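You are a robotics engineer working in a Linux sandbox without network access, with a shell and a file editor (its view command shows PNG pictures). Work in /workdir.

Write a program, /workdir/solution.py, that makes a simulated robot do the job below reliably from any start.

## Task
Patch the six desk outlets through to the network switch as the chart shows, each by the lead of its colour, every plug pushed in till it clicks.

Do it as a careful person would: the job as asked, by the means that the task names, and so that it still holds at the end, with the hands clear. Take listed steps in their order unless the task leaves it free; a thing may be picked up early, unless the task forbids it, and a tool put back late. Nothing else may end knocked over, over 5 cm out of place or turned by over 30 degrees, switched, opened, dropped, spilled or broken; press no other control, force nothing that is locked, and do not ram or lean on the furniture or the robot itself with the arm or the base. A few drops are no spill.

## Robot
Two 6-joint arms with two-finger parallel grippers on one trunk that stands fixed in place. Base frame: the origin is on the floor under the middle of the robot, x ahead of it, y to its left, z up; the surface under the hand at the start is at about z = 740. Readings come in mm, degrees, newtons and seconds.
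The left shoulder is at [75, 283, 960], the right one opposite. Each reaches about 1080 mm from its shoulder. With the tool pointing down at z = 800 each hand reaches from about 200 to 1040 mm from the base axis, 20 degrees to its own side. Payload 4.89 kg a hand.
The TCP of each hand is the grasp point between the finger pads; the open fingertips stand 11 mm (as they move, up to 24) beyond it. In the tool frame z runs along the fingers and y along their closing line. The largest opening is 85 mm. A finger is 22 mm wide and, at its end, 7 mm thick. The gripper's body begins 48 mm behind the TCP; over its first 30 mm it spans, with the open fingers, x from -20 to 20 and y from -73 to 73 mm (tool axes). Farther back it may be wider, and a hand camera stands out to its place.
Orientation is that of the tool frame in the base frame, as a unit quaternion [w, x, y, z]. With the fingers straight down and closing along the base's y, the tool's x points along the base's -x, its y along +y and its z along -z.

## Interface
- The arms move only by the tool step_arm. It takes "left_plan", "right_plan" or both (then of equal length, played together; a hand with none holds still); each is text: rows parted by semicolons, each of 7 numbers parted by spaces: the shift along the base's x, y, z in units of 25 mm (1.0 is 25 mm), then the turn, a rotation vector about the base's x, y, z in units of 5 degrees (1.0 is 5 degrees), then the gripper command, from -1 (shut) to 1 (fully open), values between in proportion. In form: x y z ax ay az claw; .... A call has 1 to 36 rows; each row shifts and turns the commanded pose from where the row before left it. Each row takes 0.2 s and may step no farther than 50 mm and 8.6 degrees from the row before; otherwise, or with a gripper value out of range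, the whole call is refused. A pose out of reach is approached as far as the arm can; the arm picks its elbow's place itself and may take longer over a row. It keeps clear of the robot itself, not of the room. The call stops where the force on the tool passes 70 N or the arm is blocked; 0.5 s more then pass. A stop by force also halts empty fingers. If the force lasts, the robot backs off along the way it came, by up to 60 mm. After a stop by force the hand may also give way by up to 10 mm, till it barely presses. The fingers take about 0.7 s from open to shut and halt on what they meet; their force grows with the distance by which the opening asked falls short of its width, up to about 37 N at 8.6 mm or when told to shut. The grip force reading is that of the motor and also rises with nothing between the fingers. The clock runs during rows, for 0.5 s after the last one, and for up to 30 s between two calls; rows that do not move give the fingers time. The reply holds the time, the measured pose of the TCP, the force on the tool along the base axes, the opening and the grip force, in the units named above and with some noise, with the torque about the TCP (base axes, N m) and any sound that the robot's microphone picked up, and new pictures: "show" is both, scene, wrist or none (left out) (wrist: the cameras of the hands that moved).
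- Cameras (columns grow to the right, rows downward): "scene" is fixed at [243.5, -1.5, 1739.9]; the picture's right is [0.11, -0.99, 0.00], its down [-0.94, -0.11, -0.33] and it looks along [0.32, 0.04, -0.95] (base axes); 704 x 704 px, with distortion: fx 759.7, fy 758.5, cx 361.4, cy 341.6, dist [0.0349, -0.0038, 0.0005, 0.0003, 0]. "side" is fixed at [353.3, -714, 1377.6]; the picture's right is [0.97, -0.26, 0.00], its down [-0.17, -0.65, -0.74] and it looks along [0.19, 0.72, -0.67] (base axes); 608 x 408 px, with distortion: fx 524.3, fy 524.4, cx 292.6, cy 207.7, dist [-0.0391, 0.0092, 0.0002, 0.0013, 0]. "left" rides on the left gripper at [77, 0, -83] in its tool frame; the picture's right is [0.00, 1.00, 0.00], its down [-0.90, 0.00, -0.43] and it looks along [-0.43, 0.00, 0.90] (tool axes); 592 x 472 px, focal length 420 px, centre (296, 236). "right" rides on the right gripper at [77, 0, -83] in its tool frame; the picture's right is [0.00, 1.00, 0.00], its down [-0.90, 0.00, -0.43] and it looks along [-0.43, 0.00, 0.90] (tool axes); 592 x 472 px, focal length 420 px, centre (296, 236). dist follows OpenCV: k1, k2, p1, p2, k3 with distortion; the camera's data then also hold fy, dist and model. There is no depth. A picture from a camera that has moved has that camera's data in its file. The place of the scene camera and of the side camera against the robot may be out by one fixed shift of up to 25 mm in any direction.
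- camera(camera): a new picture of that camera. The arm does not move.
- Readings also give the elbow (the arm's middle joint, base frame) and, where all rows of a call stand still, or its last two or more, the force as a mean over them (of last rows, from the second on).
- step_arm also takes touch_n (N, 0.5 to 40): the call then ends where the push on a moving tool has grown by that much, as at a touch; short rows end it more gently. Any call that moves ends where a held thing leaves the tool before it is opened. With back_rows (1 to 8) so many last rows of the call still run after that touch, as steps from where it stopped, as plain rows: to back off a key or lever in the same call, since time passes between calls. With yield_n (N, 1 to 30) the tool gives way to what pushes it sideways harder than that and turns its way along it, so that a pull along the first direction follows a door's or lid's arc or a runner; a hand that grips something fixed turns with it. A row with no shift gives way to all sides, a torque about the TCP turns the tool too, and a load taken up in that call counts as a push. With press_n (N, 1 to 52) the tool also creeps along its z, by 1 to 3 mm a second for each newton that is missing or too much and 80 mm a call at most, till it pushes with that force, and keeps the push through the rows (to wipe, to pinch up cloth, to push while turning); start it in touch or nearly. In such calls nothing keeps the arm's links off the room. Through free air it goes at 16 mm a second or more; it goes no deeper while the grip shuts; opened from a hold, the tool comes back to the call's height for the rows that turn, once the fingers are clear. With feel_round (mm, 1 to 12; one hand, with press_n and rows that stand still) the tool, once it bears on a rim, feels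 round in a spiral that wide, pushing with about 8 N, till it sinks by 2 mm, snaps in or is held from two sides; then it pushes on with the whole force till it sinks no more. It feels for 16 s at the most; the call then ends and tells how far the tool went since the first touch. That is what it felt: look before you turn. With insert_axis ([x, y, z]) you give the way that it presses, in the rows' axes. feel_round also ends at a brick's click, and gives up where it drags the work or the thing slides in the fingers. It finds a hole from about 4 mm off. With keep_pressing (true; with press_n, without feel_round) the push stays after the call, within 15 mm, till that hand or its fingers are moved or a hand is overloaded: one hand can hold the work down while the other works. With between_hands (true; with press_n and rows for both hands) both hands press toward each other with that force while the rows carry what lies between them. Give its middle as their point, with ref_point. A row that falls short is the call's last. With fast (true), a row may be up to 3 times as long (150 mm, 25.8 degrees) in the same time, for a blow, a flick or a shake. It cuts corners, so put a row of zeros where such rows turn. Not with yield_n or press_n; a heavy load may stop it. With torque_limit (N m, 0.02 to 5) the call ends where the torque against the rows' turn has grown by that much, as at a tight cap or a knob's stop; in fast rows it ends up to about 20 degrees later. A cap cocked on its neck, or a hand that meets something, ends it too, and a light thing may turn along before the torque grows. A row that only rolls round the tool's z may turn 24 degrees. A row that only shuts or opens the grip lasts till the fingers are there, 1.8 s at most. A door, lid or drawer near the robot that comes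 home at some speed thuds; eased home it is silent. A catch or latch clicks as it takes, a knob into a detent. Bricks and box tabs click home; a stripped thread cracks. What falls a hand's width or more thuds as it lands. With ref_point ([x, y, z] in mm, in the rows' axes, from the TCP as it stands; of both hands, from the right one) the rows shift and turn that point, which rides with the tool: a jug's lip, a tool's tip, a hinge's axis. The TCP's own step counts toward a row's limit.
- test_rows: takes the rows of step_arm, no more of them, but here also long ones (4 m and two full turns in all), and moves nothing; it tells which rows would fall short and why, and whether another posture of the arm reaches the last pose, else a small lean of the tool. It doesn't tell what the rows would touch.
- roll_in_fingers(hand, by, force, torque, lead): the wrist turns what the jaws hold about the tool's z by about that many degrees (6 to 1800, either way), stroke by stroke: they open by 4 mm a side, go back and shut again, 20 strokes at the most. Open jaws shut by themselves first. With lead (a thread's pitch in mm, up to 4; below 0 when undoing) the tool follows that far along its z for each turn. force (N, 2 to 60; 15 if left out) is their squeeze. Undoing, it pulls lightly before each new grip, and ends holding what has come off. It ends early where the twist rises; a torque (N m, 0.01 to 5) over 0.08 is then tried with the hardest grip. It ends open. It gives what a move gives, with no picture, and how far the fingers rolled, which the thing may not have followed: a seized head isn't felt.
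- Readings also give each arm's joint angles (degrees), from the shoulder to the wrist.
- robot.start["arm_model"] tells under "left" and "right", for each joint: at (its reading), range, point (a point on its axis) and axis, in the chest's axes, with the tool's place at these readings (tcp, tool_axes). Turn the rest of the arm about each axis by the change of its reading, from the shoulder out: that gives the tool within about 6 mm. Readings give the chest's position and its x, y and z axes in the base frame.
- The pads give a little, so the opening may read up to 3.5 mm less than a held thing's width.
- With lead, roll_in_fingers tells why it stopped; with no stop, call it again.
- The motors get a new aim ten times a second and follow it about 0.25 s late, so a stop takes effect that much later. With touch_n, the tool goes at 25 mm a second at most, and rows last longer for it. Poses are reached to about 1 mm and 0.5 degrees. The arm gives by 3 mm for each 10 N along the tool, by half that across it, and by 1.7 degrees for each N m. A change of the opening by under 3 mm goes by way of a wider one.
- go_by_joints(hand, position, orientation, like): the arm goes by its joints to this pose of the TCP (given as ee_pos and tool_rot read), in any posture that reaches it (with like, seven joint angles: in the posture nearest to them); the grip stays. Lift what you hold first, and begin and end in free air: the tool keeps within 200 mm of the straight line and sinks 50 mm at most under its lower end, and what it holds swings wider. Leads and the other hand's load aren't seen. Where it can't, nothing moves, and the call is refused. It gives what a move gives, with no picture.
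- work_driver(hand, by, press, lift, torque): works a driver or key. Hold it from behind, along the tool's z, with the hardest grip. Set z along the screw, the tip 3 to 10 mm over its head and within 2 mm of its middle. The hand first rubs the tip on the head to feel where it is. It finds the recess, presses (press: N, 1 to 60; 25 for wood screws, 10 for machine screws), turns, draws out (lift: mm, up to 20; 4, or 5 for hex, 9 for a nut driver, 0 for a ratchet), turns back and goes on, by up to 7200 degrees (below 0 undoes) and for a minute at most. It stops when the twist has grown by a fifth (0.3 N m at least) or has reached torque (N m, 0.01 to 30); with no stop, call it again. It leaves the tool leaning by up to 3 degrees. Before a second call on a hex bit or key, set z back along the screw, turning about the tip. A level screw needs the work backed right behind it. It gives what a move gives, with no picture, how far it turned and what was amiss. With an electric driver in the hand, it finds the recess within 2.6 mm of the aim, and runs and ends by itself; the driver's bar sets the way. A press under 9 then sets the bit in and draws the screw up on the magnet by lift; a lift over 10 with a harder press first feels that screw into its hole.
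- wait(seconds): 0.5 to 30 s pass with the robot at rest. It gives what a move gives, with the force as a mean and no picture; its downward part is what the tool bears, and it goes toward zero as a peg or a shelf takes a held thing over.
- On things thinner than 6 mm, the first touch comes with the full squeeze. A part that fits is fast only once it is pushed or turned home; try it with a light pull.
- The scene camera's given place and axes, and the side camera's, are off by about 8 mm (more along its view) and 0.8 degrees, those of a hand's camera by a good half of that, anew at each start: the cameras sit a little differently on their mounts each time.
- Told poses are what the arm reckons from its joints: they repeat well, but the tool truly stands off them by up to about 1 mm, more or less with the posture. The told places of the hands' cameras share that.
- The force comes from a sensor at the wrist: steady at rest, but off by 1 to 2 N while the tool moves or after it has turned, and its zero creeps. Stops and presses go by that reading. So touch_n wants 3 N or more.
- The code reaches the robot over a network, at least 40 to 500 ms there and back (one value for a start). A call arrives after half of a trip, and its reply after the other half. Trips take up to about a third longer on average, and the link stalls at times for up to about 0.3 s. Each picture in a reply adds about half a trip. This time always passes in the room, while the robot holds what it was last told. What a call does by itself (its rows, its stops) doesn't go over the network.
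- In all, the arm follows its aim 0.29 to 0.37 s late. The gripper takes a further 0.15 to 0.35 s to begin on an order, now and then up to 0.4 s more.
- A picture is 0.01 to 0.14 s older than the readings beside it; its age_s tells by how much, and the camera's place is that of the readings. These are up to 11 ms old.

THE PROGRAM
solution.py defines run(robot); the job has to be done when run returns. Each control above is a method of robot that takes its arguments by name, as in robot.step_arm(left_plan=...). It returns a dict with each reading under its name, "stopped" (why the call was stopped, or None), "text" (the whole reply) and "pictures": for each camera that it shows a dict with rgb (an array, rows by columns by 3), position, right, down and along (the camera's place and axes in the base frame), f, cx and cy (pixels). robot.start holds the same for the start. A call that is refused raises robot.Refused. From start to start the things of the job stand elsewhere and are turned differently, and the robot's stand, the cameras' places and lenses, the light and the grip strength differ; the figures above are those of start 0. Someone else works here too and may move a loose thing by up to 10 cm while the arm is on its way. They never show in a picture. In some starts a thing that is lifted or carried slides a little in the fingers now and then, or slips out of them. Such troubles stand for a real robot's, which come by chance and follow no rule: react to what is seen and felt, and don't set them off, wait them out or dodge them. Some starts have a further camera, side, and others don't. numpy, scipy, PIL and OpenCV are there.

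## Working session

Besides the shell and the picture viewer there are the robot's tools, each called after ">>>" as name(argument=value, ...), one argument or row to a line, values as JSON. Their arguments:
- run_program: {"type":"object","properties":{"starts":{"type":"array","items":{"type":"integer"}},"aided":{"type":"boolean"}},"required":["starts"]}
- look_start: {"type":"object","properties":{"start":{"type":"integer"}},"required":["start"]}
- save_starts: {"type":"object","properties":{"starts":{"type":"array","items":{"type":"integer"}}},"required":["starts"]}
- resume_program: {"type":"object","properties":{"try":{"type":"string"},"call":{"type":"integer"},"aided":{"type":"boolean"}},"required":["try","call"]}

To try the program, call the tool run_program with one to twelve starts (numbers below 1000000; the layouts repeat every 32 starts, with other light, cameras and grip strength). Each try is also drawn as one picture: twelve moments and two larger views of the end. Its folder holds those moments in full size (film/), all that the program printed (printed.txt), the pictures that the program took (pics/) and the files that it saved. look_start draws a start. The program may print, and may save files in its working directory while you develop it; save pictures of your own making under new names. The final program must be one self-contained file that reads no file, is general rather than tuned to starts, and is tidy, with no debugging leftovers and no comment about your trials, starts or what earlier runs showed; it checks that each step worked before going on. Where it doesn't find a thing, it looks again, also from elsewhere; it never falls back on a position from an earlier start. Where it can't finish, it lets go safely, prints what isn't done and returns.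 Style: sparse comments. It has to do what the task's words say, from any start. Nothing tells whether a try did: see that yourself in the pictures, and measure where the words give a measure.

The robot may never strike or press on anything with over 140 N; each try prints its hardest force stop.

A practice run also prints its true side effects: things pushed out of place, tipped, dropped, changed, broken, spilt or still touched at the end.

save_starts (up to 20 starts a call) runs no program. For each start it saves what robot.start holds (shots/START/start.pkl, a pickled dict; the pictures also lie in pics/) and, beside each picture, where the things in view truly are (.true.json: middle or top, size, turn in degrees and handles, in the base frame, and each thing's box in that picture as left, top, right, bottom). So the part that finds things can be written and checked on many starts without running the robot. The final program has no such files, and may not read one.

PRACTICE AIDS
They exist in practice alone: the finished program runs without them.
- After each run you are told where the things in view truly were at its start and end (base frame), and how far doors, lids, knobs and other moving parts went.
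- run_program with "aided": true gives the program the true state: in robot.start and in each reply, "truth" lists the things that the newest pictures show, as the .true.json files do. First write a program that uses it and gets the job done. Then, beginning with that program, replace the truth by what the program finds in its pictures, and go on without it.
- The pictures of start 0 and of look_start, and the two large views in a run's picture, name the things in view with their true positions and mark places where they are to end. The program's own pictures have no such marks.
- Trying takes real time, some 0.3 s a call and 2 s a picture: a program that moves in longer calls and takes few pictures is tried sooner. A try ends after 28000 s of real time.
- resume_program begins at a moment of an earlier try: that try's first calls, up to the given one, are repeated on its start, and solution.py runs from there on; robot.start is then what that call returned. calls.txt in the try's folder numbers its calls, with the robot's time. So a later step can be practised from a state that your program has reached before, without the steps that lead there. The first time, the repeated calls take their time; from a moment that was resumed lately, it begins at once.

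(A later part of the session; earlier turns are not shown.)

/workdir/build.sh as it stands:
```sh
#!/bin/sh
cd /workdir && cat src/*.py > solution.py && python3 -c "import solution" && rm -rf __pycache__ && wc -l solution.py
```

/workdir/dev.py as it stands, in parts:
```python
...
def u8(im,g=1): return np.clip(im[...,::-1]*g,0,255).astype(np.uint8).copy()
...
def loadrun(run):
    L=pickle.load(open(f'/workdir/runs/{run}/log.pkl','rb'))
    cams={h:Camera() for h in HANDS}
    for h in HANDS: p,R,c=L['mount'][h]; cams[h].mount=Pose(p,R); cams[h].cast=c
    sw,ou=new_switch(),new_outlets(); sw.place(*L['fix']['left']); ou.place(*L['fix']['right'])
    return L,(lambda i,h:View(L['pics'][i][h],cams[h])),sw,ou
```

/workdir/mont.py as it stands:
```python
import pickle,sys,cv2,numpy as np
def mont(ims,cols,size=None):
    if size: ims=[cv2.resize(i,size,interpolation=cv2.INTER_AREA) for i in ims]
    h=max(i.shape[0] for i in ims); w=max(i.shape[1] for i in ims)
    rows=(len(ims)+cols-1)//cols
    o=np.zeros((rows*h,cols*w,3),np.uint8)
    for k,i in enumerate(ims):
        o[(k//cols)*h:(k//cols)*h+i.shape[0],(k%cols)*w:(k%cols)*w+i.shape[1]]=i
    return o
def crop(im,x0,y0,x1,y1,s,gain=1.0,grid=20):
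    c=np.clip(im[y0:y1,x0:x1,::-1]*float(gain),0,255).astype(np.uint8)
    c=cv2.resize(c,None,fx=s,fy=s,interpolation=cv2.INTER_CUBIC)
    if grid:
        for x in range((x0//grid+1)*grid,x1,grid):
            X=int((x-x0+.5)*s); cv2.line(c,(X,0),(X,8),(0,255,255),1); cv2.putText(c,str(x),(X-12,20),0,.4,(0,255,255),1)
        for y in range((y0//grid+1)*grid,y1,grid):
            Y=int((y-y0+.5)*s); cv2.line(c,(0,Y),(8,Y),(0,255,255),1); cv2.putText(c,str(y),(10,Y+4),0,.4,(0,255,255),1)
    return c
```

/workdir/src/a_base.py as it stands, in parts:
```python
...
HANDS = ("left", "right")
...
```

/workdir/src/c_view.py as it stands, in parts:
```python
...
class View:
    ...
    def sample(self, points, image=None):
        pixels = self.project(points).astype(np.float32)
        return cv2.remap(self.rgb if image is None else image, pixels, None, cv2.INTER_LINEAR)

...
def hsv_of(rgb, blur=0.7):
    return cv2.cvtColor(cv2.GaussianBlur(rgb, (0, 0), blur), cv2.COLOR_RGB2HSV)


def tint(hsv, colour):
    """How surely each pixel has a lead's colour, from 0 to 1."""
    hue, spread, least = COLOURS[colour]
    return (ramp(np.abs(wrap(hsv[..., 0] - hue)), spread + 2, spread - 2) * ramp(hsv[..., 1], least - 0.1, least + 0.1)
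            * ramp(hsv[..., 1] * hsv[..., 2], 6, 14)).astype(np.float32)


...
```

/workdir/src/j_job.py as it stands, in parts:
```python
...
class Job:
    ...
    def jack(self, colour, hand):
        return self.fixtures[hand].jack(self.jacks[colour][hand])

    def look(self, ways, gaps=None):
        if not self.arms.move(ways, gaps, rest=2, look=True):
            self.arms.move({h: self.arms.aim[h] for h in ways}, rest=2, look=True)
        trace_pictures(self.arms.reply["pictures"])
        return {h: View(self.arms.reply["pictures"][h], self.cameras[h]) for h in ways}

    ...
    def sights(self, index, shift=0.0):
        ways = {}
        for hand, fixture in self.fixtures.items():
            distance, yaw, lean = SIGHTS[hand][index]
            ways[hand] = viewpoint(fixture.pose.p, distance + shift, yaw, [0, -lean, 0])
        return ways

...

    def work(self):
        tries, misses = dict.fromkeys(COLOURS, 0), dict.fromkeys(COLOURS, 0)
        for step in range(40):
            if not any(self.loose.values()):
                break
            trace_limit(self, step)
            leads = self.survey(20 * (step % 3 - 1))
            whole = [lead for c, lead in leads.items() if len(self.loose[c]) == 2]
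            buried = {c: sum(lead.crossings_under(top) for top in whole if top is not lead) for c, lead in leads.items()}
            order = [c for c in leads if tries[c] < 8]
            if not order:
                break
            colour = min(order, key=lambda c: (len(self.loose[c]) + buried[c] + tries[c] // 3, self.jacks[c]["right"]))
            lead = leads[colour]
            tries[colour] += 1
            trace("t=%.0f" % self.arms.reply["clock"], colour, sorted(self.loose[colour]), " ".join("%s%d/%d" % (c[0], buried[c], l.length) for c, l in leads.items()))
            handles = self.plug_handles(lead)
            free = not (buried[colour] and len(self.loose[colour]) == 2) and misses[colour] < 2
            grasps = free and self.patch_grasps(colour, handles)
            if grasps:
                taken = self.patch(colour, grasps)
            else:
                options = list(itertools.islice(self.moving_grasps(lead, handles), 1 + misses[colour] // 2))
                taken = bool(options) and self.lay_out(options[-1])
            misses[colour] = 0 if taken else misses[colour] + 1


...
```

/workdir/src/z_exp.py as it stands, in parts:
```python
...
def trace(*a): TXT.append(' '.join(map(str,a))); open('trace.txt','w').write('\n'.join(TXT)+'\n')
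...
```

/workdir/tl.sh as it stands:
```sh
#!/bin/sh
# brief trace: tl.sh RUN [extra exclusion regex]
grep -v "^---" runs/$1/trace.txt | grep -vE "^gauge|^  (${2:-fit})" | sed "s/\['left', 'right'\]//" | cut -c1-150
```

```bash
cd /workdir && python3 - <<'EOF'
p='src/j_job.py'; s=open(p).read()
s=s.replace('''    def work(self):
''','''    def check_jacks(self):
        """Looks at the plugs that should be in their jacks, and counts those that are missing as loose."""
        self.arms.sounds["pop"] = 0
        looks = [self.look(self.sights(k, 120)) for k in (1, 2, 4)]
        for colour, ends in self.loose.items():
            for hand in set(HANDS) - ends:
                boot = self.jack(colour, hand)([[(x, y, 0) for y in (-4, 4)] for x in (-4, -10)])
                seen = [tint(hsv_of(look[hand].sample(boot), 0.1), colour).mean() for look in looks]
                trace("  jack", colour, hand, np.round(seen, 2))
                if np.median(seen) < 0.2:
                    ends.add(hand)

    def work(self):
''')
s=s.replace('''            if not any(self.loose.values()):
                break
''','''            if self.arms.sounds["pop"] or not any(self.loose.values()):
                self.check_jacks()
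            if not any(self.loose.values()):
                break
''')
open(p,'w').write(s)
EOF
./build.sh
```

```text
1229 solution.py
```

>>> run_program(
  starts=[15,19,23,25,26,31],
)

```text
start 15: the program ran to its end; ended at 1298 s after 785 calls; force stops 0; side effects: none; picture: runs/015_start15/film.png
truly, at the start (base frame, mm): patch lead middle [670.0, 29.0, 746.0]; patch plug middle [692.0, 294.0, 747.0], turned 53.0 degrees; patch plug middle [651.0, -236.0, 747.0], turned -97.0 degrees; patch lead middle [402.0, 4.0, 743.0]; patch plug middle [447.0, 266.0, 745.0], turned 170.0 degrees; patch plug middle [358.0, -257.0, 745.0], turned -10.0 degrees; patch lead middle [667.0, 75.0, 745.0]; patch plug middle [645.0, 337.0, 745.0], turned -173.0 degrees; patch plug middle [666.0, -189.0, 745.0], turned -3.0 degrees; patch lead middle [673.0, 131.0, 745.0]; patch plug middle [658.0, 394.0, 745.0], turned -177.0 degrees; patch plug middle [699.0, -132.0, 745.0], turned 8.0 degrees; patch lead middle [603.0, 87.0, 743.0]; patch plug middle [580.0, 352.0, 745.0], turned -175.0 degrees; patch plug middle [625.0, -176.0, 745.0], turned 5.0 degrees; patch lead middle [479.0, 100.0, 743.0]
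truly, at the end (base frame, mm): patch lead middle [353.0, 53.0, 743.0]; patch plug middle [340.0, 318.0, 745.0], turned 4.0 degrees; patch plug middle [352.0, -212.0, 745.0], turned 176.0 degrees; patch lead middle [651.0, 149.0, 786.0]; patch plug middle [697.0, 316.0, 787.0], turned 90.0 degrees; patch plug middle [733.0, -32.0, 787.0], turned -89.0 degrees; patch lead middle [629.0, 58.0, 793.0]; patch plug middle [733.0, -67.0, 787.0], turned -90.0 degrees; patch plug middle [697.0, 186.0, 788.0], turned 90.0 degrees; patch lead middle [482.0, 171.0, 754.0]; patch plug middle [697.0, 238.0, 787.0], turned 90.0 degrees; patch plug middle [437.0, -19.0, 747.0], turned 24.0 degrees; patch lead middle [632.0, -15.0, 770.0]; patch plug middle [697.0, 134.0, 787.0], turned 90.0 degrees; patch plug middle [734.0, -137.0, 787.0], turned -89.0 degrees; patch lead middle [653.0, 17.0, 787.0]
END t=1298 {'snap': 9, 'pop': 0} {'red': {'left', 'right'}, 'blue': {'right'}}

start 19: the program ran to its end; ended at 734 s after 394 calls; force stops 0; side effects: none; picture: runs/015_start19/film.png
truly, at the start (base frame, mm): patch lead middle [594.0, -40.0, 743.0]; patch plug middle [618.0, 225.0, 745.0], turned 176.0 degrees; patch plug middle [561.0, -303.0, 745.0], turned -7.0 degrees; patch lead middle [545.0, 94.0, 743.0]; patch plug middle [544.0, 359.0, 745.0], turned -180.0 degrees; patch plug middle [547.0, -171.0, 745.0], turned 0.0 degrees; patch lead middle [685.0, -28.0, 743.0]; patch plug middle [726.0, 234.0, 745.0], turned 172.0 degrees; patch plug middle [643.0, -290.0, 745.0], turned -10.0 degrees; patch lead middle [587.0, 32.0, 745.0]; patch plug middle [581.0, 296.0, 745.0], turned 0.0 degrees; patch plug middle [596.0, -233.0, 745.0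], turned -180.0 degrees; patch lead middle [726.0, 87.0, 743.0]; patch plug middle [743.0, 352.0, 745.0], turned 176.0 degrees; patch plug middle [709.0, -177.0, 745.0], turned -4.0 degrees; patch lead middle [639.0, 86.0, 743.0]
truly, at the end (base frame, mm): patch lead middle [680.0, 91.0, 790.0]; patch plug middle [783.0, -48.0, 787.0], turned -90.0 degrees; patch plug middle [747.0, 214.0, 787.0], turned 89.0 degrees; patch lead middle [697.0, 91.0, 766.0]; patch plug middle [747.0, 266.0, 787.0], turned 90.0 degrees; patch plug middle [783.0, -83.0, 787.0], turned -90.0 degrees; patch lead middle [686.0, 6.0, 780.0]; patch plug middle [784.0, -117.0, 787.0], turned -90.0 degrees; patch plug middle [747.0, 135.0, 787.0], turned 93.0 degrees; patch lead middle [694.0, 22.0, 787.0]; patch plug middle [747.0, 188.0, 787.0], turned 88.0 degrees; patch plug middle [784.0, -153.0, 787.0], turned -90.0 degrees; patch lead middle [685.0, -49.0, 789.0]; patch plug middle [747.0, 84.0, 787.0], turned 90.0 degrees; patch plug middle [784.0, -188.0, 787.0], turned -89.0 degrees; patch lead middle [713.0, -25.0, 812.0]
END t=733 {'snap': 12, 'pop': 0} {}

start 23: the program ran to its end; ended at 605 s after 339 calls; force stops 0; side effects: none; picture: runs/015_start23/film.png
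truly, at the start (base frame, mm): patch lead middle [783.0, -138.0, 745.0]; patch plug middle [895.0, -135.0, 748.0], turned 5.0 degrees; patch plug middle [717.0, -358.0, 747.0], turned -7.0 degrees; patch lead middle [552.0, 20.0, 743.0]; patch plug middle [551.0, 285.0, 745.0], turned -180.0 degrees; patch plug middle [553.0, -245.0, 745.0], turned 0.0 degrees; patch lead middle [768.0, -3.0, 743.0]; patch plug middle [777.0, 261.0, 745.0], turned 179.0 degrees; patch plug middle [760.0, -268.0, 745.0], turned -2.0 degrees; patch lead middle [658.0, -23.0, 743.0]; patch plug middle [670.0, 241.0, 745.0], turned 177.0 degrees; patch plug middle [646.0, -288.0, 745.0], turned -3.0 degrees; patch lead middle [714.0, 27.0, 743.0]; patch plug middle [718.0, 292.0, 745.0], turned -179.0 degrees; patch plug middle [678.0, -234.0, 745.0], turned -14.0 degrees; patch lead middle [521.0, -98.0, 743.0]
truly, at the end (base frame, mm): patch lead middle [731.0, 41.0, 789.0]; patch plug middle [833.0, -97.0, 787.0], turned -90.0 degrees; patch plug middle [797.0, 165.0, 787.0], turned 86.0 degrees; patch lead middle [758.0, 43.0, 801.0]; patch plug middle [833.0, -132.0, 787.0], turned -90.0 degrees; patch plug middle [797.0, 216.0, 787.0], turned 90.0 degrees; patch lead middle [731.0, -37.0, 789.0]; patch plug middle [833.0, -167.0, 787.0], turned -90.0 degrees; patch plug middle [797.0, 85.0, 787.0], turned 93.0 degrees; patch lead middle [746.0, -29.0, 801.0]; patch plug middle [797.0, 139.0, 787.0], turned 87.0 degrees; patch plug middle [833.0, -202.0, 787.0], turned -89.0 degrees; patch lead middle [733.0, -101.0, 792.0]; patch plug middle [797.0, 34.0, 787.0], turned 90.0 degrees; patch plug middle [833.0, -237.0, 787.0], turned -90.0 degrees; patch lead middle [762.0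, -83.0, 814.0]
END t=605 {'snap': 12, 'pop': 0} {}

start 25: the program ran to its end; ended at 1192 s after 671 calls; force stops 1, the hardest at 70 N; side effects: none; picture: runs/015_start25/film.png
truly, at the start (base frame, mm): patch lead middle [680.0, -132.0, 761.0]; patch plug middle [775.0, -249.0, 780.0], turned -168.0 degrees; patch plug middle [588.0, -275.0, 747.0], turned -35.0 degrees; patch lead middle [479.0, -26.0, 743.0]; patch plug middle [458.0, 238.0, 745.0], turned -175.0 degrees; patch plug middle [501.0, -290.0, 745.0], turned 5.0 degrees; patch lead middle [744.0, -21.0, 743.0]; patch plug middle [738.0, 244.0, 745.0], turned -179.0 degrees; patch plug middle [750.0, -286.0, 745.0], turned 1.0 degrees; patch lead middle [609.0, 8.0, 743.0]; patch plug middle [603.0, 273.0, 745.0], turned -176.0 degrees; patch plug middle [609.0, -257.0, 745.0], turned 0.0 degrees; patch lead middle [685.0, 6.0, 743.0]; patch plug middle [671.0, 271.0, 745.0], turned -177.0 degrees; patch plug middle [697.0, -259.0, 745.0], turned 3.0 degrees; patch lead middle [536.0, 30.0, 743.0]
truly, at the end (base frame, mm): patch lead middle [603.0, 59.0, 759.0]; patch plug middle [747.0, 214.0, 787.0], turned 90.0 degrees; patch plug middle [420.0, -71.0, 745.0], turned -91.0 degrees; patch lead middle [691.0, 81.0, 778.0]; patch plug middle [784.0, -82.0, 787.0], turned -90.0 degrees; patch plug middle [747.0, 266.0, 787.0], turned 91.0 degrees; patch lead middle [539.0, -44.0, 745.0]; patch plug middle [472.0, 198.0, 748.0], turned 170.0 degrees; patch plug middle [655.0, -279.0, 748.0], turned 32.0 degrees; patch lead middle [698.0, 20.0, 780.0]; patch plug middle [747.0, 188.0, 787.0], turned 92.0 degrees; patch plug middle [784.0, -152.0, 787.0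], turned -89.0 degrees; patch lead middle [699.0, -53.0, 789.0]; patch plug middle [747.0, 84.0, 787.0], turned 90.0 degrees; patch plug middle [784.0, -187.0, 787.0], turned -89.0 degrees; patch lead middle [711.0, -25.0, 801.0]
END t=1192 {'snap': 9, 'pop': 0} {'red': {'right'}, 'green': {'right', 'left'}}

start 26: the program ran to its end; ended at 1229 s after 738 calls; force stops 0; side effects: none; picture: runs/015_start26/film.png
truly, at the start (base frame, mm): patch lead middle [582.0, -140.0, 743.0]; patch plug middle [622.0, 122.0, 745.0], turned 171.0 degrees; patch plug middle [539.0, -400.0, 745.0], turned -3.0 degrees; patch lead middle [520.0, -111.0, 743.0]; patch plug middle [534.0, 153.0, 745.0], turned 176.0 degrees; patch plug middle [503.0, -375.0, 745.0], turned -3.0 degrees; patch lead middle [736.0, -106.0, 744.0]; patch plug middle [719.0, 156.0, 745.0], turned -167.0 degrees; patch plug middle [727.0, -370.0, 745.0], turned -1.0 degrees; patch lead middle [614.0, -81.0, 745.0]; patch plug middle [596.0, 181.0, 746.0], turned -173.0 degrees; patch plug middle [611.0, -345.0, 745.0], turned 2.0 degrees; patch lead middle [751.0, -17.0, 747.0]; patch plug middle [758.0, 247.0, 745.0], turned -177.0 degrees; patch plug middle [760.0, -277.0, 777.0], turned 10.0 degrees; patch lead middle [560.0, -144.0, 746.0]
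truly, at the end (base frame, mm): patch lead middle [682.0, -13.0, 793.0]; patch plug middle [747.0, 114.0, 787.0], turned 90.0 degrees; patch plug middle [783.0, -147.0, 787.0], turned -90.0 degrees; patch lead middle [711.0, -1.0, 797.0]; patch plug middle [747.0, 166.0, 787.0], turned 91.0 degrees; patch plug middle [784.0, -182.0, 787.0], turned -90.0 degrees; patch lead middle [683.0, -93.0, 791.0]; patch plug middle [784.0, -217.0, 787.0], turned -90.0 degrees; patch plug middle [747.0, 36.0, 787.0], turned 90.0 degrees; patch lead middle [696.0, -93.0, 768.0]; patch plug middle [783.0, -253.0, 787.0], turned -90.0 degrees; patch plug middle [747.0, 88.0, 787.0], turned 91.0 degrees; patch lead middle [535.0, -98.0, 753.0]; patch plug middle [462.0, -302.0, 746.0], turned -2.0 degrees; patch plug middle [747.0, -16.0, 788.0], turned 90.0 degrees; patch lead middle [707.0, -134.0, 769.0]
END t=1228 {'snap': 11, 'pop': 0} {'orange': {'right'}}

start 31: the program ran to its end; ended at 650 s after 389 calls; force stops 0; side effects: none; picture: runs/015_start31/film.png
truly, at the start (base frame, mm): patch lead middle [588.0, -103.0, 743.0]; patch plug middle [545.0, 158.0, 745.0], turned -170.0 degrees; patch plug middle [634.0, -362.0, 745.0], turned 13.0 degrees; patch lead middle [522.0, -36.0, 744.0]; patch plug middle [480.0, 226.0, 745.0], turned -171.0 degrees; patch plug middle [607.0, -281.0, 750.0], turned 34.0 degrees; patch lead middle [761.0, -59.0, 744.0]; patch plug middle [746.0, 205.0, 745.0], turned -177.0 degrees; patch plug middle [769.0, -324.0, 745.0], turned 0.0 degrees; patch lead middle [598.0, -97.0, 744.0]; patch plug middle [642.0, 164.0, 745.0], turned 172.0 degrees; patch plug middle [558.0, -359.0, 745.0], turned -6.0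 degrees; patch lead middle [753.0, -1.0, 743.0]; patch plug middle [800.0, 259.0, 745.0], turned 173.0 degrees; patch plug middle [711.0, -262.0, 745.0], turned -9.0 degrees; patch lead middle [623.0, -4.0, 744.0]
truly, at the end (base frame, mm): patch lead middle [727.0, 42.0, 792.0]; patch plug middle [797.0, 165.0, 787.0], turned 87.0 degrees; patch plug middle [833.0, -97.0, 788.0], turned -89.0 degrees; patch lead middle [746.0, 42.0, 766.0]; patch plug middle [797.0, 216.0, 787.0], turned 91.0 degrees; patch plug middle [833.0, -132.0, 787.0], turned -92.0 degrees; patch lead middle [732.0, -44.0, 780.0]; patch plug middle [833.0, -167.0, 787.0], turned -90.0 degrees; patch plug middle [797.0, 85.0, 787.0], turned 94.0 degrees; patch lead middle [748.0, -30.0, 806.0]; patch plug middle [833.0, -202.0, 787.0], turned -90.0 degrees; patch plug middle [797.0, 139.0, 787.0], turned 86.0 degrees; patch lead middle [736.0, -117.0, 771.0]; patch plug middle [797.0, 34.0, 787.0], turned 90.0 degrees; patch plug middle [834.0, -238.0, 787.0], turned -89.0 degrees; patch lead middle [759.0, -75.0, 814.0]
END t=650 {'snap': 12, 'pop': 0} {}
```

```bash
cd /workdir; ./tl.sh 015_start15 "at|shut|in hand|fit|jack" | cut -c1-135
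```

```text
t=32 yellow  r2/546 o0/544 y0/546 g1/544 b1/542 p0/544
  push left -7.2:6 -6.5:10 -5.3:13 -2.5:13 snap
  seated yellow left [-1.4  0.1  0.8] [-12.   3.   2.]
  push right -6.8:3 -6.1:6 -5.6:9 -4.8:11 -4.1:14 -0.6:13 snap
  seated yellow right [-0.3  0.1  1.5] [-17.   2.  -1.]
t=95 orange  r2/546 o0/546 g1/548 b1/542 p0/544
  push left -8.0:4 -6.8:9 -5.5:13 -2.4:12 snap
  seated orange left [-1.4  0.1  1.3] [-13.   6.   6.]
  push right -7.2:3 -6.5:5 -5.9:9 -4.7:12 -3.8:14 -0.2:13 snap
  seated orange right [-0.1 -0.5  1.8] [-16.   1.  -1.]
t=161 purple  r2/548 g1/546 b1/544 p0/544
  push left -7.5:5 -6.8:10 -5.5:13 -2.9:12 snap
  seated purple left [-1.3 -0.1  1.3] [-13.   5.   4.]
  push right -6.8:3 -6.1:6 -5.5:10 -4.0:13 -3.6:16 -0.0:14 snap
  seated purple right [ 0.1 -0.5  1.6] [-14.  -2.  -3.]
t=226 green  r2/548 g1/548 b1/544
  relay right [ 665. -196.  745.] back 0.0 q 0 z 770.0 27.7
t=273 green  r1/548 g0/546 b0/540
  push left -7.3:4 -6.3:10 -5.1:12 -2.5:12 snap
  seated green left [-1.1  0.1  1.3] [-11.   4.   2.]
  push right -7.7:2 -6.8:5 -6.3:8 -5.1:10 -4.2:14 -3.3:17 -0.3:16 snap
  seated green right [-0.3 -0.2  2.1] [-16.   2.   1.]
t=336 blue  r1/548 b0/542
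  relay right [ 697. -160.  745.] back 0.0 q 0 z 764.8 27.7
t=382 red  r0/546 b0/544
  relay right [ 660. -242.  745.] back 0.0 q 2 z 764.8 27.7
  ! test 221 right hand would fall short: row 21, 22 (row 21: joint 3 at its end (1 is at the shoulder); short by 30.0 mm and 2.0 degre
  ! test 223 right hand would fall short: row 6 (row 6: joint 3 at its end (1 is at the shoulder); short by 13.0 mm and 1.0 degrees; no
  ! test 228 right hand would fall short: row 3, 6, 8 (row 3: joint 3 at its end (1 is at the shoulder); short by 24.0 mm and 0.0 degre
t=429 red  r0/542 b2/544
  relay left [347. 272. 745.] back 0.0 q 2 z 764.8 27.7
t=476 red  r0/510 b0/338
  relay right [ 354. -220.  745.] back 0.0 q 2 z 764.8 27.7
  ! test 265 right hand would fall short: row 13, 14 (row 13: joint 3 at its end (1 is at the shoulder); short by 30.0 mm and 2.0 degre
  ! test 267 right hand would fall short: row 6 (row 6: joint 3 at its end (1 is at the shoulder); short by 13.0 mm and 1.0 degrees; no
  ! test 272 right hand would fall short: row 2, 5, 7 (row 2: joint 3 at its end (1 is at the shoulder); short by 5.0 mm and 0.0 degree
t=520 red  r0/544 b2/544
  relay left [347. 273. 745.] back 0.0 q 2 z 764.8 27.7
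t=567 red  r0/542 b2/546
  relay left [335. 323. 745.] back 0.0 q 2 z 764.8 27.7
t=614 red  r0/544 b2/544
  relay left [342. 323. 745.] back 0.0 q 2 z 764.8 27.7
t=662 red  r0/542 b2/544
  relay left [343. 323. 745.] back 0.0 q 2 z 764.8 27.7
t=709 red  r0/542 b2/544
  relay left [344. 323. 745.] back 0.0 q 2 z 764.8 27.7
t=755 blue  r0/544 b2/544
  relay left [449. 335. 745.] back 0.0 q 0 z 764.8 27.7
t=802 blue  r0/544 b0/544
  push left -7.2:7 -6.8:11
  push left -7.2:6 -6.7:10 -5.3:13 -2.4:12 snap
  seated blue left [-1.5 -0.1  1.4] [-13.   4.   0.]
  push right -7.3:2 -6.4:6 -6.1:9 -5.0:12 -4.6:15 -3.5:19 -1.5:20 0.1:22
  push right -6.0:0 -3.8:2 -3.2:4 -2.4:7 -2.1:11 -1.4:15 -1.0:19 -0.3:22
  push right -6.3:1 -3.7:1 -2.4:4 -2.2:8 -1.9:11 -1.8:16 -1.3:21
  push right -6.0:-0 -3.5:0 -3.1:4 -2.9:9 -2.8:13 -2.5:17 -1.8:21 -0.2:22
  push right -6.0:0 -3.2:1 -1.4:2 -0.4:4 1.1:6 1.4:10 2.0:14 2.7:18
  push right -5.9:1 -3.0:1 -1.2:1 -0.3:5 -0.3:8 -0.0:14 0.1:18 1.5:19
  push right -5.6:1 -3.8:1 -0.7:2 1.0:4 1.1:7 1.3:13 1.5:17 2.5:19
  push right -5.1:0 -3.4:0 -0.6:1 1.6:1 4.2:1 5.0:5 5.8:9 6.2:13
  push right -5.6:0 -3.2:1 -0.3:1 -0.3:4 -0.4:10 -0.3:14 -0.3:20
  push right -5.6:1 -2.8:1 -0.5:1 -0.4:4 -0.3:11 -0.4:15 -0.2:21
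  push right -5.0:0 -3.0:1 -0.1:0 2.2:1 2.6:6 2.8:10 3.0:14 4.7:15
  push right -5.5:1 -2.8:1 -0.2:2 -0.1:7 -0.3:11 -0.2:15 -0.2:21
  push right -4.9:0 -2.4:1 -0.1:1 2.1:1 4.2:3 4.4:7 4.8:11 5.7:14
  push right -4.7:1 -2.5:1 -0.1:1 1.3:4 2.2:7 2.9:10 4.2:13 4.6:18
  push right -5.1:1 -2.3:1 -0.3:2 2.6:1 4.4:3 5.0:7 5.0:12 5.3:16
  push right -4.6:-0 -2.2:0 0.2:1 1.7:2 2.0:7 3.2:11 3.3:15 4.2:18
  push right -4.7:1 -2.3:1 0.3:1 2.8:1 4.4:2 5.0:7 5.1:11 5.3:17
t=1067 blue ['right'] r0/546 b0/544
  push right -7.7:2 -6.6:5 -6.1:9 -5.3:13 -4.4:15 -3.6:17 -1.6:18 0.0:21
  push right -5.9:1 -4.3:2 -2.7:5 -2.2:8 -1.8:11 -1.4:15 -0.6:19 0.4:23
  push right -6.1:1 -3.3:1 -2.1:4 -1.9:7 -1.6:12 -1.4:16 -1.2:19
  push right -5.5:0 -3.6:0 -3.2:4 -2.9:9 -2.7:13 -2.4:16 -2.1:20
  push right -6.0:0 -2.9:1 -1.1:1 -0.6:6 -0.5:9 -0.4:13 -0.1:17 0.4:22
  push right -5.7:1 -2.6:1 -2.2:4 -1.9:8 -2.0:12 -1.9:18 -1.8:22
  push right -5.3:1 -3.3:0 -1.2:2 -0.8:6 -0.8:10 -0.7:14 -0.1:19
  push right -5.6:0 -3.1:0 -1.3:3 -0.9:5 -0.3:8 0.0:13 0.4:16 0.8:21
  push right -5.2:1 -3.1:1 -1.4:2 -1.0:9 -0.8:13 -0.8:16 -0.5:20
  push right -5.1:1 -2.9:1 -1.7:3 -1.4:8 -1.4:12 -1.2:16 -1.0:22
  push right -4.7:0 -2.7:0 -1.4:4 -1.2:8 -1.1:11 -1.3:15 -0.5:20
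  push right -5.6:1 -2.6:1 -1.2:4 -1.1:8 -0.9:12 -0.8:16 -0.8:20
  push right -5.0:-0 -2.1:0 -1.2:2 -1.0:6 -0.5:11 -0.4:15 0.1:18 3.4:18
  push right -5.1:1 -2.3:1 -0.0:2 1.7:3 2.8:7 3.4:11 3.7:15 4.0:20
  push right -4.6:1 -2.1:1 0.5:1 2.3:1 3.5:4 3.7:8 4.0:12 5.1:16
  push right -4.6:1 -2.5:2 0.2:2 2.2:4 2.4:8 2.7:11 4.1:14 4.5:20
  push right -4.6:1 -2.2:1 0.4:1 3.0:1 4.7:3 4.9:7 4.9:12 5.0:17
END t=1298 {'snap': 9, 'pop': 0} {'red': {'left', 'right'}, 'blue': {'right'}}
```

```bash
cd /workdir && ./tl.sh 015_start26 "at|in hand|fit|jack" | cut -c1-125 | awk '/push/{n++; if(n>3) next} !/push/{n=0} {print}'
```

```text
t=34 blue  r2/546 o1/538 y1/544 g1/544 b0/542 p0/544
  patch grasp right None False
  relay left [594. 187. 745.] back 0.0 q 0 z 764.8 27.7
  shut [(13.7, 43.1)]
t=86 blue  r1/546 o1/538 y1/544 g1/544 b0/542 p0/544
  shut [(13.7, 42.8), (13.7, 42.6)]
  push left -8.5:5 -8.3:13
  push left -7.8:3 -6.8:9 -5.2:12 -3.4:12 -1.3:12 snap
  seated blue left [-1.1  0.8  1.5] [-19.   2.  -1.]
  push right -7.0:4 -6.2:7 -5.6:10 -4.5:13 -3.9:17 -0.3:15 snap
  seated blue right [-0.3 -0.2  1.4] [-13.  -1.   2.]
t=160 purple  r1/546 o1/540 y1/544 g1/544 p0/544
  shut [(13.7, 42.5), (13.7, 43.1)]
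  push left -7.0:5 -6.3:10 -4.8:13 -2.4:14 -0.9:15 snap
  seated purple left [-0.9  0.6  2.2] [-14.   0.   2.]
  push right -7.3:3 -6.1:5 -5.5:8 -4.8:10 -3.8:15 -0.2:14 snap
  seated purple right [-0.1 -0.7  0.9] [-13.  -2.   2.]
t=230 red  r0/544 o1/540 y0/540 g1/544
  shut [(13.7, 42.4), (13.7, 42.8)]
  push left -7.3:6 -6.6:10 -5.0:15 -2.3:12 snap
  seated red left [-1.1  0.6  1.7] [-15.   1.   1.]
  push right -7.2:3 -6.1:5 -5.4:10 -4.3:12 -3.6:15 -0.4:12 snap
  seated red right [ 0.1 -0.2  1.2] [-14.   1.   2.]
t=299 yellow  o1/540 y0/544 g0/544
  shut [(13.7, 42.6), (13.7, 43.0)]
  push left -8.1:6 -7.3:11 -6.0:14 -2.6:12 snap
  seated yellow left [-1.9  0.7  1.6] [-16.   0.   2.]
  push right -6.9:2 -6.1:6 -5.6:9 -4.6:11 -3.5:15 -0.1:13 snap
  seated yellow right [-0.1 -0.2  0.8] [-15.  -1.   2.]
t=368 green  o1/540 g0/542
  patch grasp left None True
  relay right [ 726. -377.  745.] back 0.0 q 0 z 764.8 27.7
  shut [(13.7, 42.8)]
t=419 green  o0/544 g0/542
  shut [(13.7, 42.3), (13.7, 42.6)]
  push left -7.0:5 -5.8:9 -5.1:12 -2.8:12 -0.8:15 snap
  seated green left [-0.8  0.6  1.9] [-16.   1.   0.]
  push right -7.1:2 -6.0:5 -5.5:9 -4.6:10 -3.8:14 -0.6:12 snap
  seated green right [-0.2 -0.4  0.8] [-16.  -1.   2.]
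t=489 orange  o0/544
  relay right [ 748. -373.  745.] back 0.0 q 0 z 764.8 27.7
  shut [(13.7, 42.6)]
t=539 orange  o0/542
  shut [(13.7, 42.4), (13.7, 43.3)]
  push left -7.0:5 -6.0:9 -4.9:13 -4.2:17 -0.8:17 snap
  seated orange left [-0.8  0.7  2.1] [-16.   1.   2.]
  push right -8.0:3 -7.0:6 -6.7:9 -6.3:13 -5.7:17 -5.5:23 -5.2:28 -5.1:30
  push right -8.5:7 -8.4:13
  push right -8.4:6 -8.2:10 -7.8:15
t=733 orange ['right'] o0/628
  shut [(13.7, 43.5)]
  push right -8.7:6 -8.6:11 -8.5:15
  push right -8.5:6 -8.4:12
  push right -7.9:5 -7.0:8 -6.6:12 -6.0:15 -5.7:18 -5.1:23 -4.8:28 -4.7:32
t=901 orange ['right'] o0/640
  shut [(13.7, 42.8)]
  push right -8.4:6 -8.4:10 -8.4:15
  push right -8.5:6 -8.5:10 -8.5:15
  push right -8.0:4 -7.1:7 -6.4:11 -5.6:15 -5.3:19 -5.2:23 -5.0:28 -4.9:32
t=1068 orange ['right'] o0/640
  shut [(13.7, 42.9)]
  push right -8.6:6 -8.6:10 -8.5:13
  push right -8.6:6 -8.6:11 -8.6:14
  push right -7.9:4 -7.5:8 -6.6:11 -5.6:14 -5.2:17 -4.8:22 -4.6:27 -4.4:31
END t=1228 {'snap': 11, 'pop': 0} {'orange': {'right'}}
```

```bash
cd /workdir && ./tl.sh 015_start25 "at|shut|in hand|fit|jack" | cut -c1-125 | awk '/push/{n++; if(n>2) next} !/push/{n=0} {print}'; for s in 15 19 23 25 26 31; do grep -m1 shut runs/015_start$s/trace.txt; done
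```

```text
t=33 red  r0/558 o1/542 y0/546 g1/546 b1/544 p0/546
  relay right [ 775. -257.  779.] back 0.0 q 1 z 798.8 18.0
t=80 red  r0/540 o0/544 y1/546 g0/546 b0/542 p1/546
  relay right [ 379. -217.  747.] back 0.0 q 1 z 766.2 25.0
t=124 red  r0/538 o0/544 y1/546 g0/546 b0/542 p1/546
  relay right [ 398. -220.  747.] back 0.0 q 1 z 766.7 25.0
  ! call 72 stopped in row 7 (right hand): the force on the tool changed by as much as was asked; the commanded pose now lies
t=169 green  r0/540 o0/544 y1/546 g0/552 b0/542 p1/546
  relay left [745.  51. 745.] back 210.0 q 0 z 764.8 25
  ! call 95 stopped in row 8 (left hand): the force on the tool passed its limit at 70 N (the readings are from after the sto
t=211 green  r0/540 o0/544 y1/546 g0/540 b0/544 p1/546
  ! test 104 left hand would fall short: row 12, 13 (row 12: the arm would meet the robot's body; short by 7.0 mm and 3.0 deg
  relay left [312. 311. 745.] back 0.0 q 2 z 764.8 27.7
  ! test 120 left hand would fall short: row 8 (row 8: joint 3 at its end (1 is at the shoulder); short by 13.0 mm and 0.0 de
t=261 green  r0/542 o0/544 y1/546 g0/542 b0/544 p1/546
  relay left [314. 231. 750.] back 0.0 q 2 z 768.6 27.7
  ! test 141 left hand would fall short: row 8 (row 8: joint 3 at its end (1 is at the shoulder); short by 25.0 mm and 0.0 de
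t=312 blue  r1/538 o0/544 y1/544 g0/540 b0/542 p1/546
  push left -6.7:3 -5.4:8 -4.0:11 -3.1:15 0.2:12 snap
  seated blue left [ 0.5 -0.2  1.2] [-16.   6.   4.]
  push right -7.4:3 -6.9:6 -6.4:9 -5.1:12 -4.2:16 -1.0:14 snap
  seated blue right [-0.9 -0.   1. ] [-13.   4.   1.]
t=379 orange  r1/538 o0/544 y1/546 g0/540 p1/546
  push left -6.8:2 -5.8:6 -4.6:11 -3.6:14 0.0:12 snap
  seated orange left [ 0.3 -0.1  1.1] [-15.   5.   6.]
  push right -7.4:4 -6.5:8 -5.7:10 -5.2:12 -4.1:16 -0.8:15 snap
  seated orange right [-0.8  0.   0.7] [-14.   3.   0.]
t=448 yellow  r1/540 y1/546 g0/542 p1/546
  relay left [455. 245. 745.] back 0.0 q 0 z 764.8 27.7
t=497 yellow  r2/540 y0/542 g0/542 p1/546
  push left -6.3:2 -5.4:7 -4.3:10 -2.9:15 0.4:12 snap
  seated yellow left [ 0.8 -0.2  1.1] [-15.   3.   4.]
  push right -7.5:3 -6.8:6 -6.0:9 -5.1:12 -4.3:16 -0.8:14 snap
  seated yellow right [-0.9  0.2  0.2] [-13.   5.  -1.]
t=564 green  r1/540 g0/544 p1/546
  relay left [384. 265. 746.] back 0.0 q 0 z 764.2 27.7
  ! call 292 stopped in row 7 (left hand): the force on the tool changed by as much as was asked; the commanded pose now lies
t=595 green  r1/540 g0/542 p1/546
  relay left [384. 265. 747.] back 0.0 q 0 z 765.1 27.7
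  ! call 307 stopped in row 7 (left hand): the force on the tool changed by as much as was asked; the commanded pose now lies
t=627 green  r1/538 g0/542 p1/544
  relay left [384. 265. 747.] back 0.0 q 0 z 768.2 27.7
t=676 purple  r1/540 g0/546 p1/546
  relay left [508. 300. 745.] back 0.0 q 0 z 764.8 27.7
t=724 purple  r2/542 g0/546 p0/546
  push left -6.6:2 -5.3:5 -4.3:9 -3.0:14 0.4:11 snap
  seated purple left [ 0.7 -0.   1.2] [-16.   6.   6.]
  push right -7.8:2 -6.9:7 -6.1:10 -5.1:13 -4.5:16 -0.9:13 snap
  seated purple right [-0.8 -0.2  0.6] [-14.   0.   3.]
t=790 red  r1/538 g0/546
  relay right [ 388. -157.  745.] back 0.0 q 0 z 764.8 27.7
t=842 red  r0/544 g1/544
  push left -6.7:1 -5.3:5 -4.4:9 -3.3:14 0.2:12 snap
  seated red left [ 0.6 -0.3  1.3] [-14.   2.   5.]
  push right -8.2:2 -7.2:5 -6.7:10 -6.5:13
  push right -8.4:5 -8.3:10 -8.3:14
t=1021 red ['right'] r0/544 g0/546
  push right -8.2:2 -7.1:4 -6.3:8 -5.6:11 -5.2:15 -5.0:19 -4.8:23 -4.5:28
  push right -8.5:5 -6.5:6 -6.3:9 -5.8:12 -4.7:16 -4.3:20 -4.0:24 -3.8:28
END t=1192 {'snap': 9, 'pop': 0} {'red': {'right'}, 'green': {'right', 'left'}}
  shut [(13.7, 22.6), (13.7, 22.5)]
  shut [(13.6, 40.2), (13.6, 39.7)]
  shut [(13.9, 27.2)]
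  shut [(10.8, 37.5)]
  shut [(13.7, 43.1)]
  shut [(13.4, 34.0), (13.4, 34.7)]
```

```bash
cd /workdir && export OMP_NUM_THREADS=1 && cat > /tmp/v1.py <<'EOF'
exec(open('/workdir/dev.py').read())
ims=[]
for run,cols in (('015_start26',['orange']),('015_start25',['red']),('015_start15',['blue'])):
    L,V,sw,ou=loadrun(run)
    hs=[(i,h) for i,h in L['holds'] if 'right' in h and h['right'][0] in cols][:2]
    for i,h in hs: ims.append(u8(V(i,'right').rgb,1.2))
rows=[np.hstack(ims[k:k+3]) for k in (0,3)]
cv2.imwrite('/tmp/a.png',np.vstack(rows))
EOF
python3 /tmp/v1.py; ls runs/015_start26/film
```

```text
00_0s.png
01_38s.png
02_75s.png
03_138s.png
04_202s.png
05_293s.png
06_411s.png
07_569s.png
08_741s.png
09_915s.png
10_1072s.png
11_1229s.png
```

View /tmp/a.png

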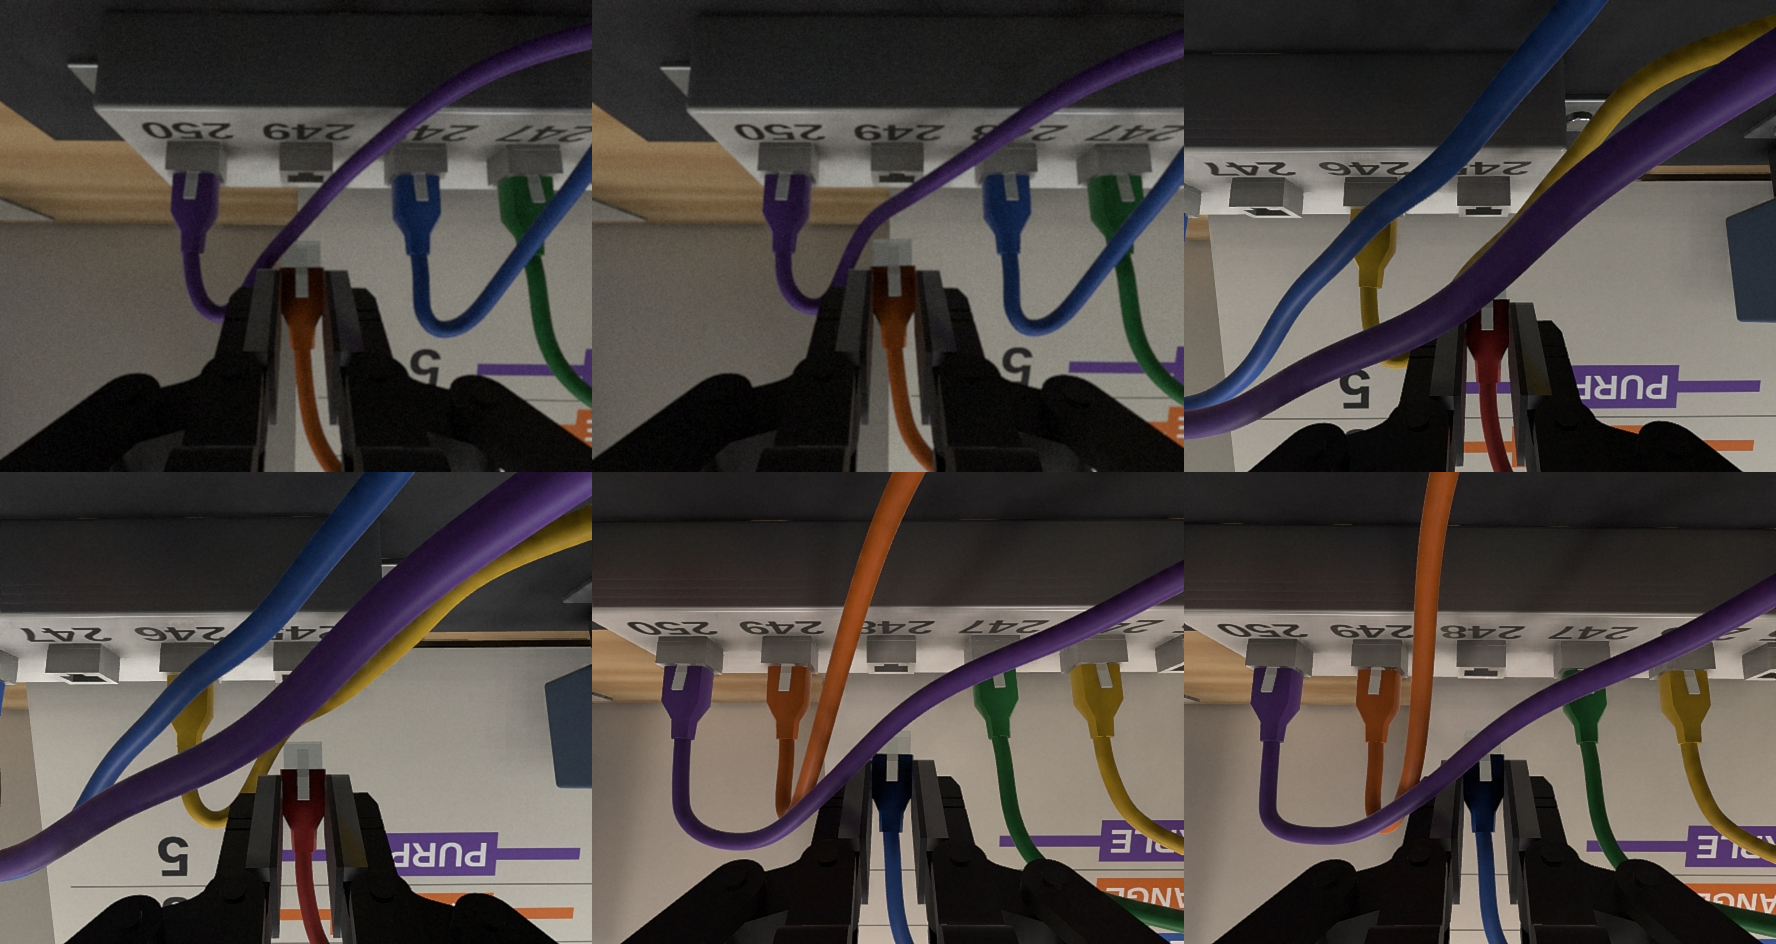

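View /workdir/runs/015_start26/film.png

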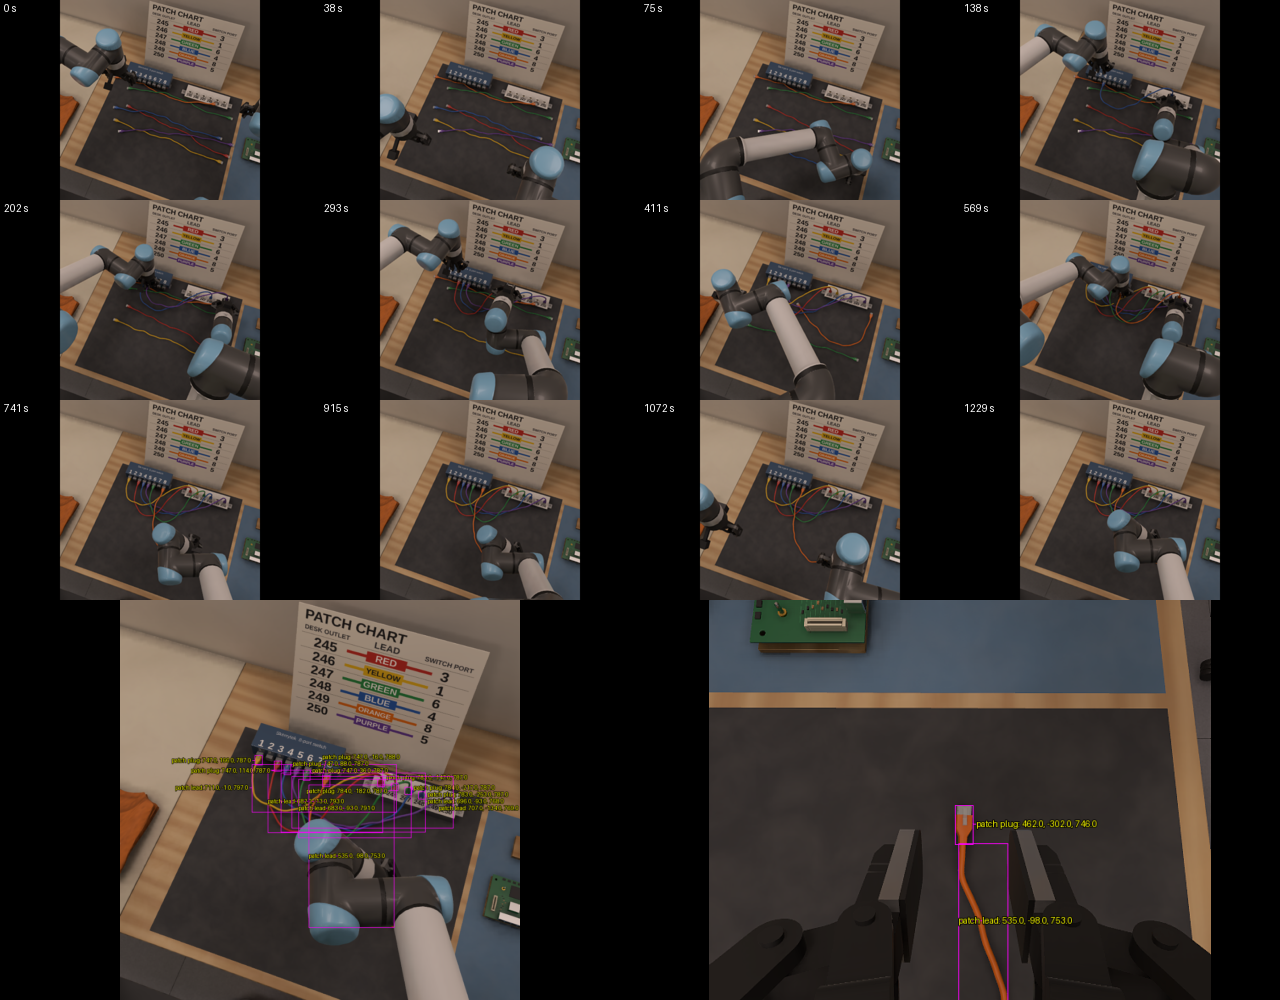

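```bash
cd /workdir && ./tl.sh 015_start19 "at|in hand|jack|push|seated|shut" | grep -A4 blue | head -30;  ./tl.sh 015_start15 "at|in hand|jack|push|seated|shut|! test" | grep -E "red" | head -24; grep jack runs/015_start{19,23,31}/trace.txt | cut -d' ' -f4- | tr '\n' ';'; ls runs/015_start15/pics | grep scene
```

```text
t=216 blue  r1/544 o0/544 b0/544 p0/544
  fit blue [580.8 302.5 745.3  90.   -3.2  -1. ] [68, 42, 13, 49]
  fit blue [ 581.3 -239.2  745.4  -94.8    1.4    4.2] [72, 47, 14, 46]
  relay left [581. 302. 745.] back 0.0 q 2 z 764.8 27.7
  ! test 123 left hand would fall short: row 12, 13, 14, 15, 16 (row 12: joint 3 at its end (1 is at the shoulder); short by 34.0 mm and 2.0 degrees; 
  ! test 125 left hand would fall short: row 1, 3, 5, 7, 9, 11, 13, 15, 17, 19 (row 1: joint 3 at its end (1 is at the shoulder); short by 11.0 mm and
  ! test 131 left hand would fall short: row 7, 8 (row 7: joint 3 at its end (1 is at the shoulder); short by 13.0 mm and 0.0 degrees; no clear postur
--
t=422 blue  o0/544 b0/548 p0/546
  fit blue [525.3 439.  746.   78.1  -1.6  -3.7] [95, 54, 27, 57]
  fit blue [488.  -95.7 746.4 -81.3  -2.5  -3. ] [67, 46, 12, 48]
  relay left [525. 439. 745.] back 0.0 q 2 z 764.8 27.7
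  ! test 239 left hand would fall short: row 9, 10, 11, 12, 13 (row 9: joint 3 at its end (1 is at the shoulder); short by 34.0 mm and 2.0 degrees; no
  ! test 241 left hand would fall short: row 1, 3, 5, 7, 9, 11, 13, 15, 17, 19 (row 1: joint 3 at its end (1 is at the shoulder); short by 12.0 mm and
  ! test 247 left hand would fall short: row 7, 8 (row 7: joint 3 at its end (1 is at the shoulder); short by 25.0 mm and 0.0 degrees; no clear postur
t=471 blue  o0/544 b0/538 p0/546
  fit blue [458.6 383.2 744.8 144.6  -2.6  -1. ] [22, 98, 72, 111]
  fit blue [ 499.3 -101.3  745.4 -103.5   -0.9   -0.7] [16, 100, 76, 106]
t=540 orange  o0/544 p0/544
  fit orange [743.8 358.2 744.9  86.3  -0.4  -1.4] [17, 105, 69, 109]
  fit orange [ 708.2 -183.5  744.9  -92.9    1.3    1.3] [13, 106, 71, 103]
t=608 purple  p0/548
t=382 red  r0/546 b0/544
  fit red [ 659.7 -242.6  745.7  -86.8   -2.4    1.4] [59, 44, 9, 41]
t=429 red  r0/542 b2/544
  fit red [347.  272.5 745.8  91.6  -1.7   3.5] [55, 40, 8, 37]
  fit red [ 339.  -270.6  746.2  -94.4   -0.7    0.8] [62, 29, 15, 35]
t=476 red  r0/510 b0/338
  fit red [ 353.9 -220.6  746.   -87.1   -1.5    0.6] [51, 42, 9, 46]
t=520 red  r0/544 b2/544
  fit red [346.6 272.6 746.1  93.1  -0.3   4.6] [54, 41, 8, 38]
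  fit red [ 370.7 -270.1  745.2  -88.2    1.     0.8] [61, 34, 15, 39]
t=567 red  r0/542 b2/546
  fit red [335.1 322.6 745.9  93.3  -2.7   3.3] [56, 46, 9, 43]
  fit red [ 353.7 -220.6  745.8  -91.8    1.1   -1.9] [57, 38, 8, 42]
t=614 red  r0/544 b2/544
  fit red [342.3 323.5 745.7  91.   -1.4   3.2] [55, 41, 8, 37]
  fit red [ 352.9 -220.2  745.6  -89.6    0.    -1.5] [57, 37, 9, 42]
t=662 red  r0/542 b2/544
  fit red [342.5 322.8 745.2  92.6  -0.4   3.2] [54, 43, 9, 40]
  fit red [ 352.5 -221.1  745.8  -90.9    0.4   -0.8] [57, 37, 9, 42]
t=709 red  r0/542 b2/544
  fit red [344.3 323.2 745.4  91.5  -0.9   3.1] [55, 41, 8, 38]
  fit red [ 351.2 -220.4  745.8  -90.8    0.7   -2.2] [57, 40, 8, 46]
END t=1298 {'snap': 9, 'pop': 0} {'red': {'left', 'right'}, 'blue': {'right'}}
red right [0.73 0.   0.79];red left [1. 1. 1.];orange right [1. 1. 0.];orange left [1. 1. 0.];yellow right [0.75 0.25 1.  ];yellow left [1. 0. 1.];green right [1.   0.25 1.  ];green left [1. 1. 1.];blue right [1. 1. 1.];blue left [1. 1. 1.];purple right [1. 1. 1.];purple left [1. 1. 1.];red left [1. 1. 1.];red right [0.25 0.5  1.  ];orange left [1. 1. 0.];orange right [1.  1.  0.5];yellow left [1.  0.5 1. ];yellow right [0.73 1.   1.  ];green left [1. 1. 1.];green right [0.75 0.   1.  ];blue left [1. 1. 1.];blue right [0.49 1.   1.  ];purple left [1. 1. 1.];purple right [1. 1. 0.];red left [1.   0.93 1.  ];red right [0.8  0.25 0.98];orange left [1. 1. 0.];orange right [1.  1.  0.5];yellow left [1. 0. 1.];yellow right [1. 1. 1.];green left [1. 1. 1.];green right [0.25 0.25 1.  ];blue left [1.   0.78 1.  ];blue right [1.  0.5 1. ];purple left [1. 1. 1.];purple right [1.   1.   0.25];000_scene.json
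000_scene.png
266_scene.json
266_scene.png
288_scene.json
288_scene.png
312_scene.json
312_scene.png
334_scene.json
334_scene.png
356_scene.json
356_scene.png
378_scene.json
378_scene.png
400_scene.json
400_scene.png
422_scene.json
422_scene.png
```

```bash
cd /workdir && python3 - <<'EOF'
import cv2,numpy as np
ims=[cv2.imread(f'runs/015_start15/pics/{k}_scene.png') for k in (288,356,378)]
cv2.imwrite('/tmp/a.png',np.hstack([cv2.convertScaleAbs(i[150:704,60:704],alpha=1.4) for i in ims]))
EOF
```

```text
(no output)
```

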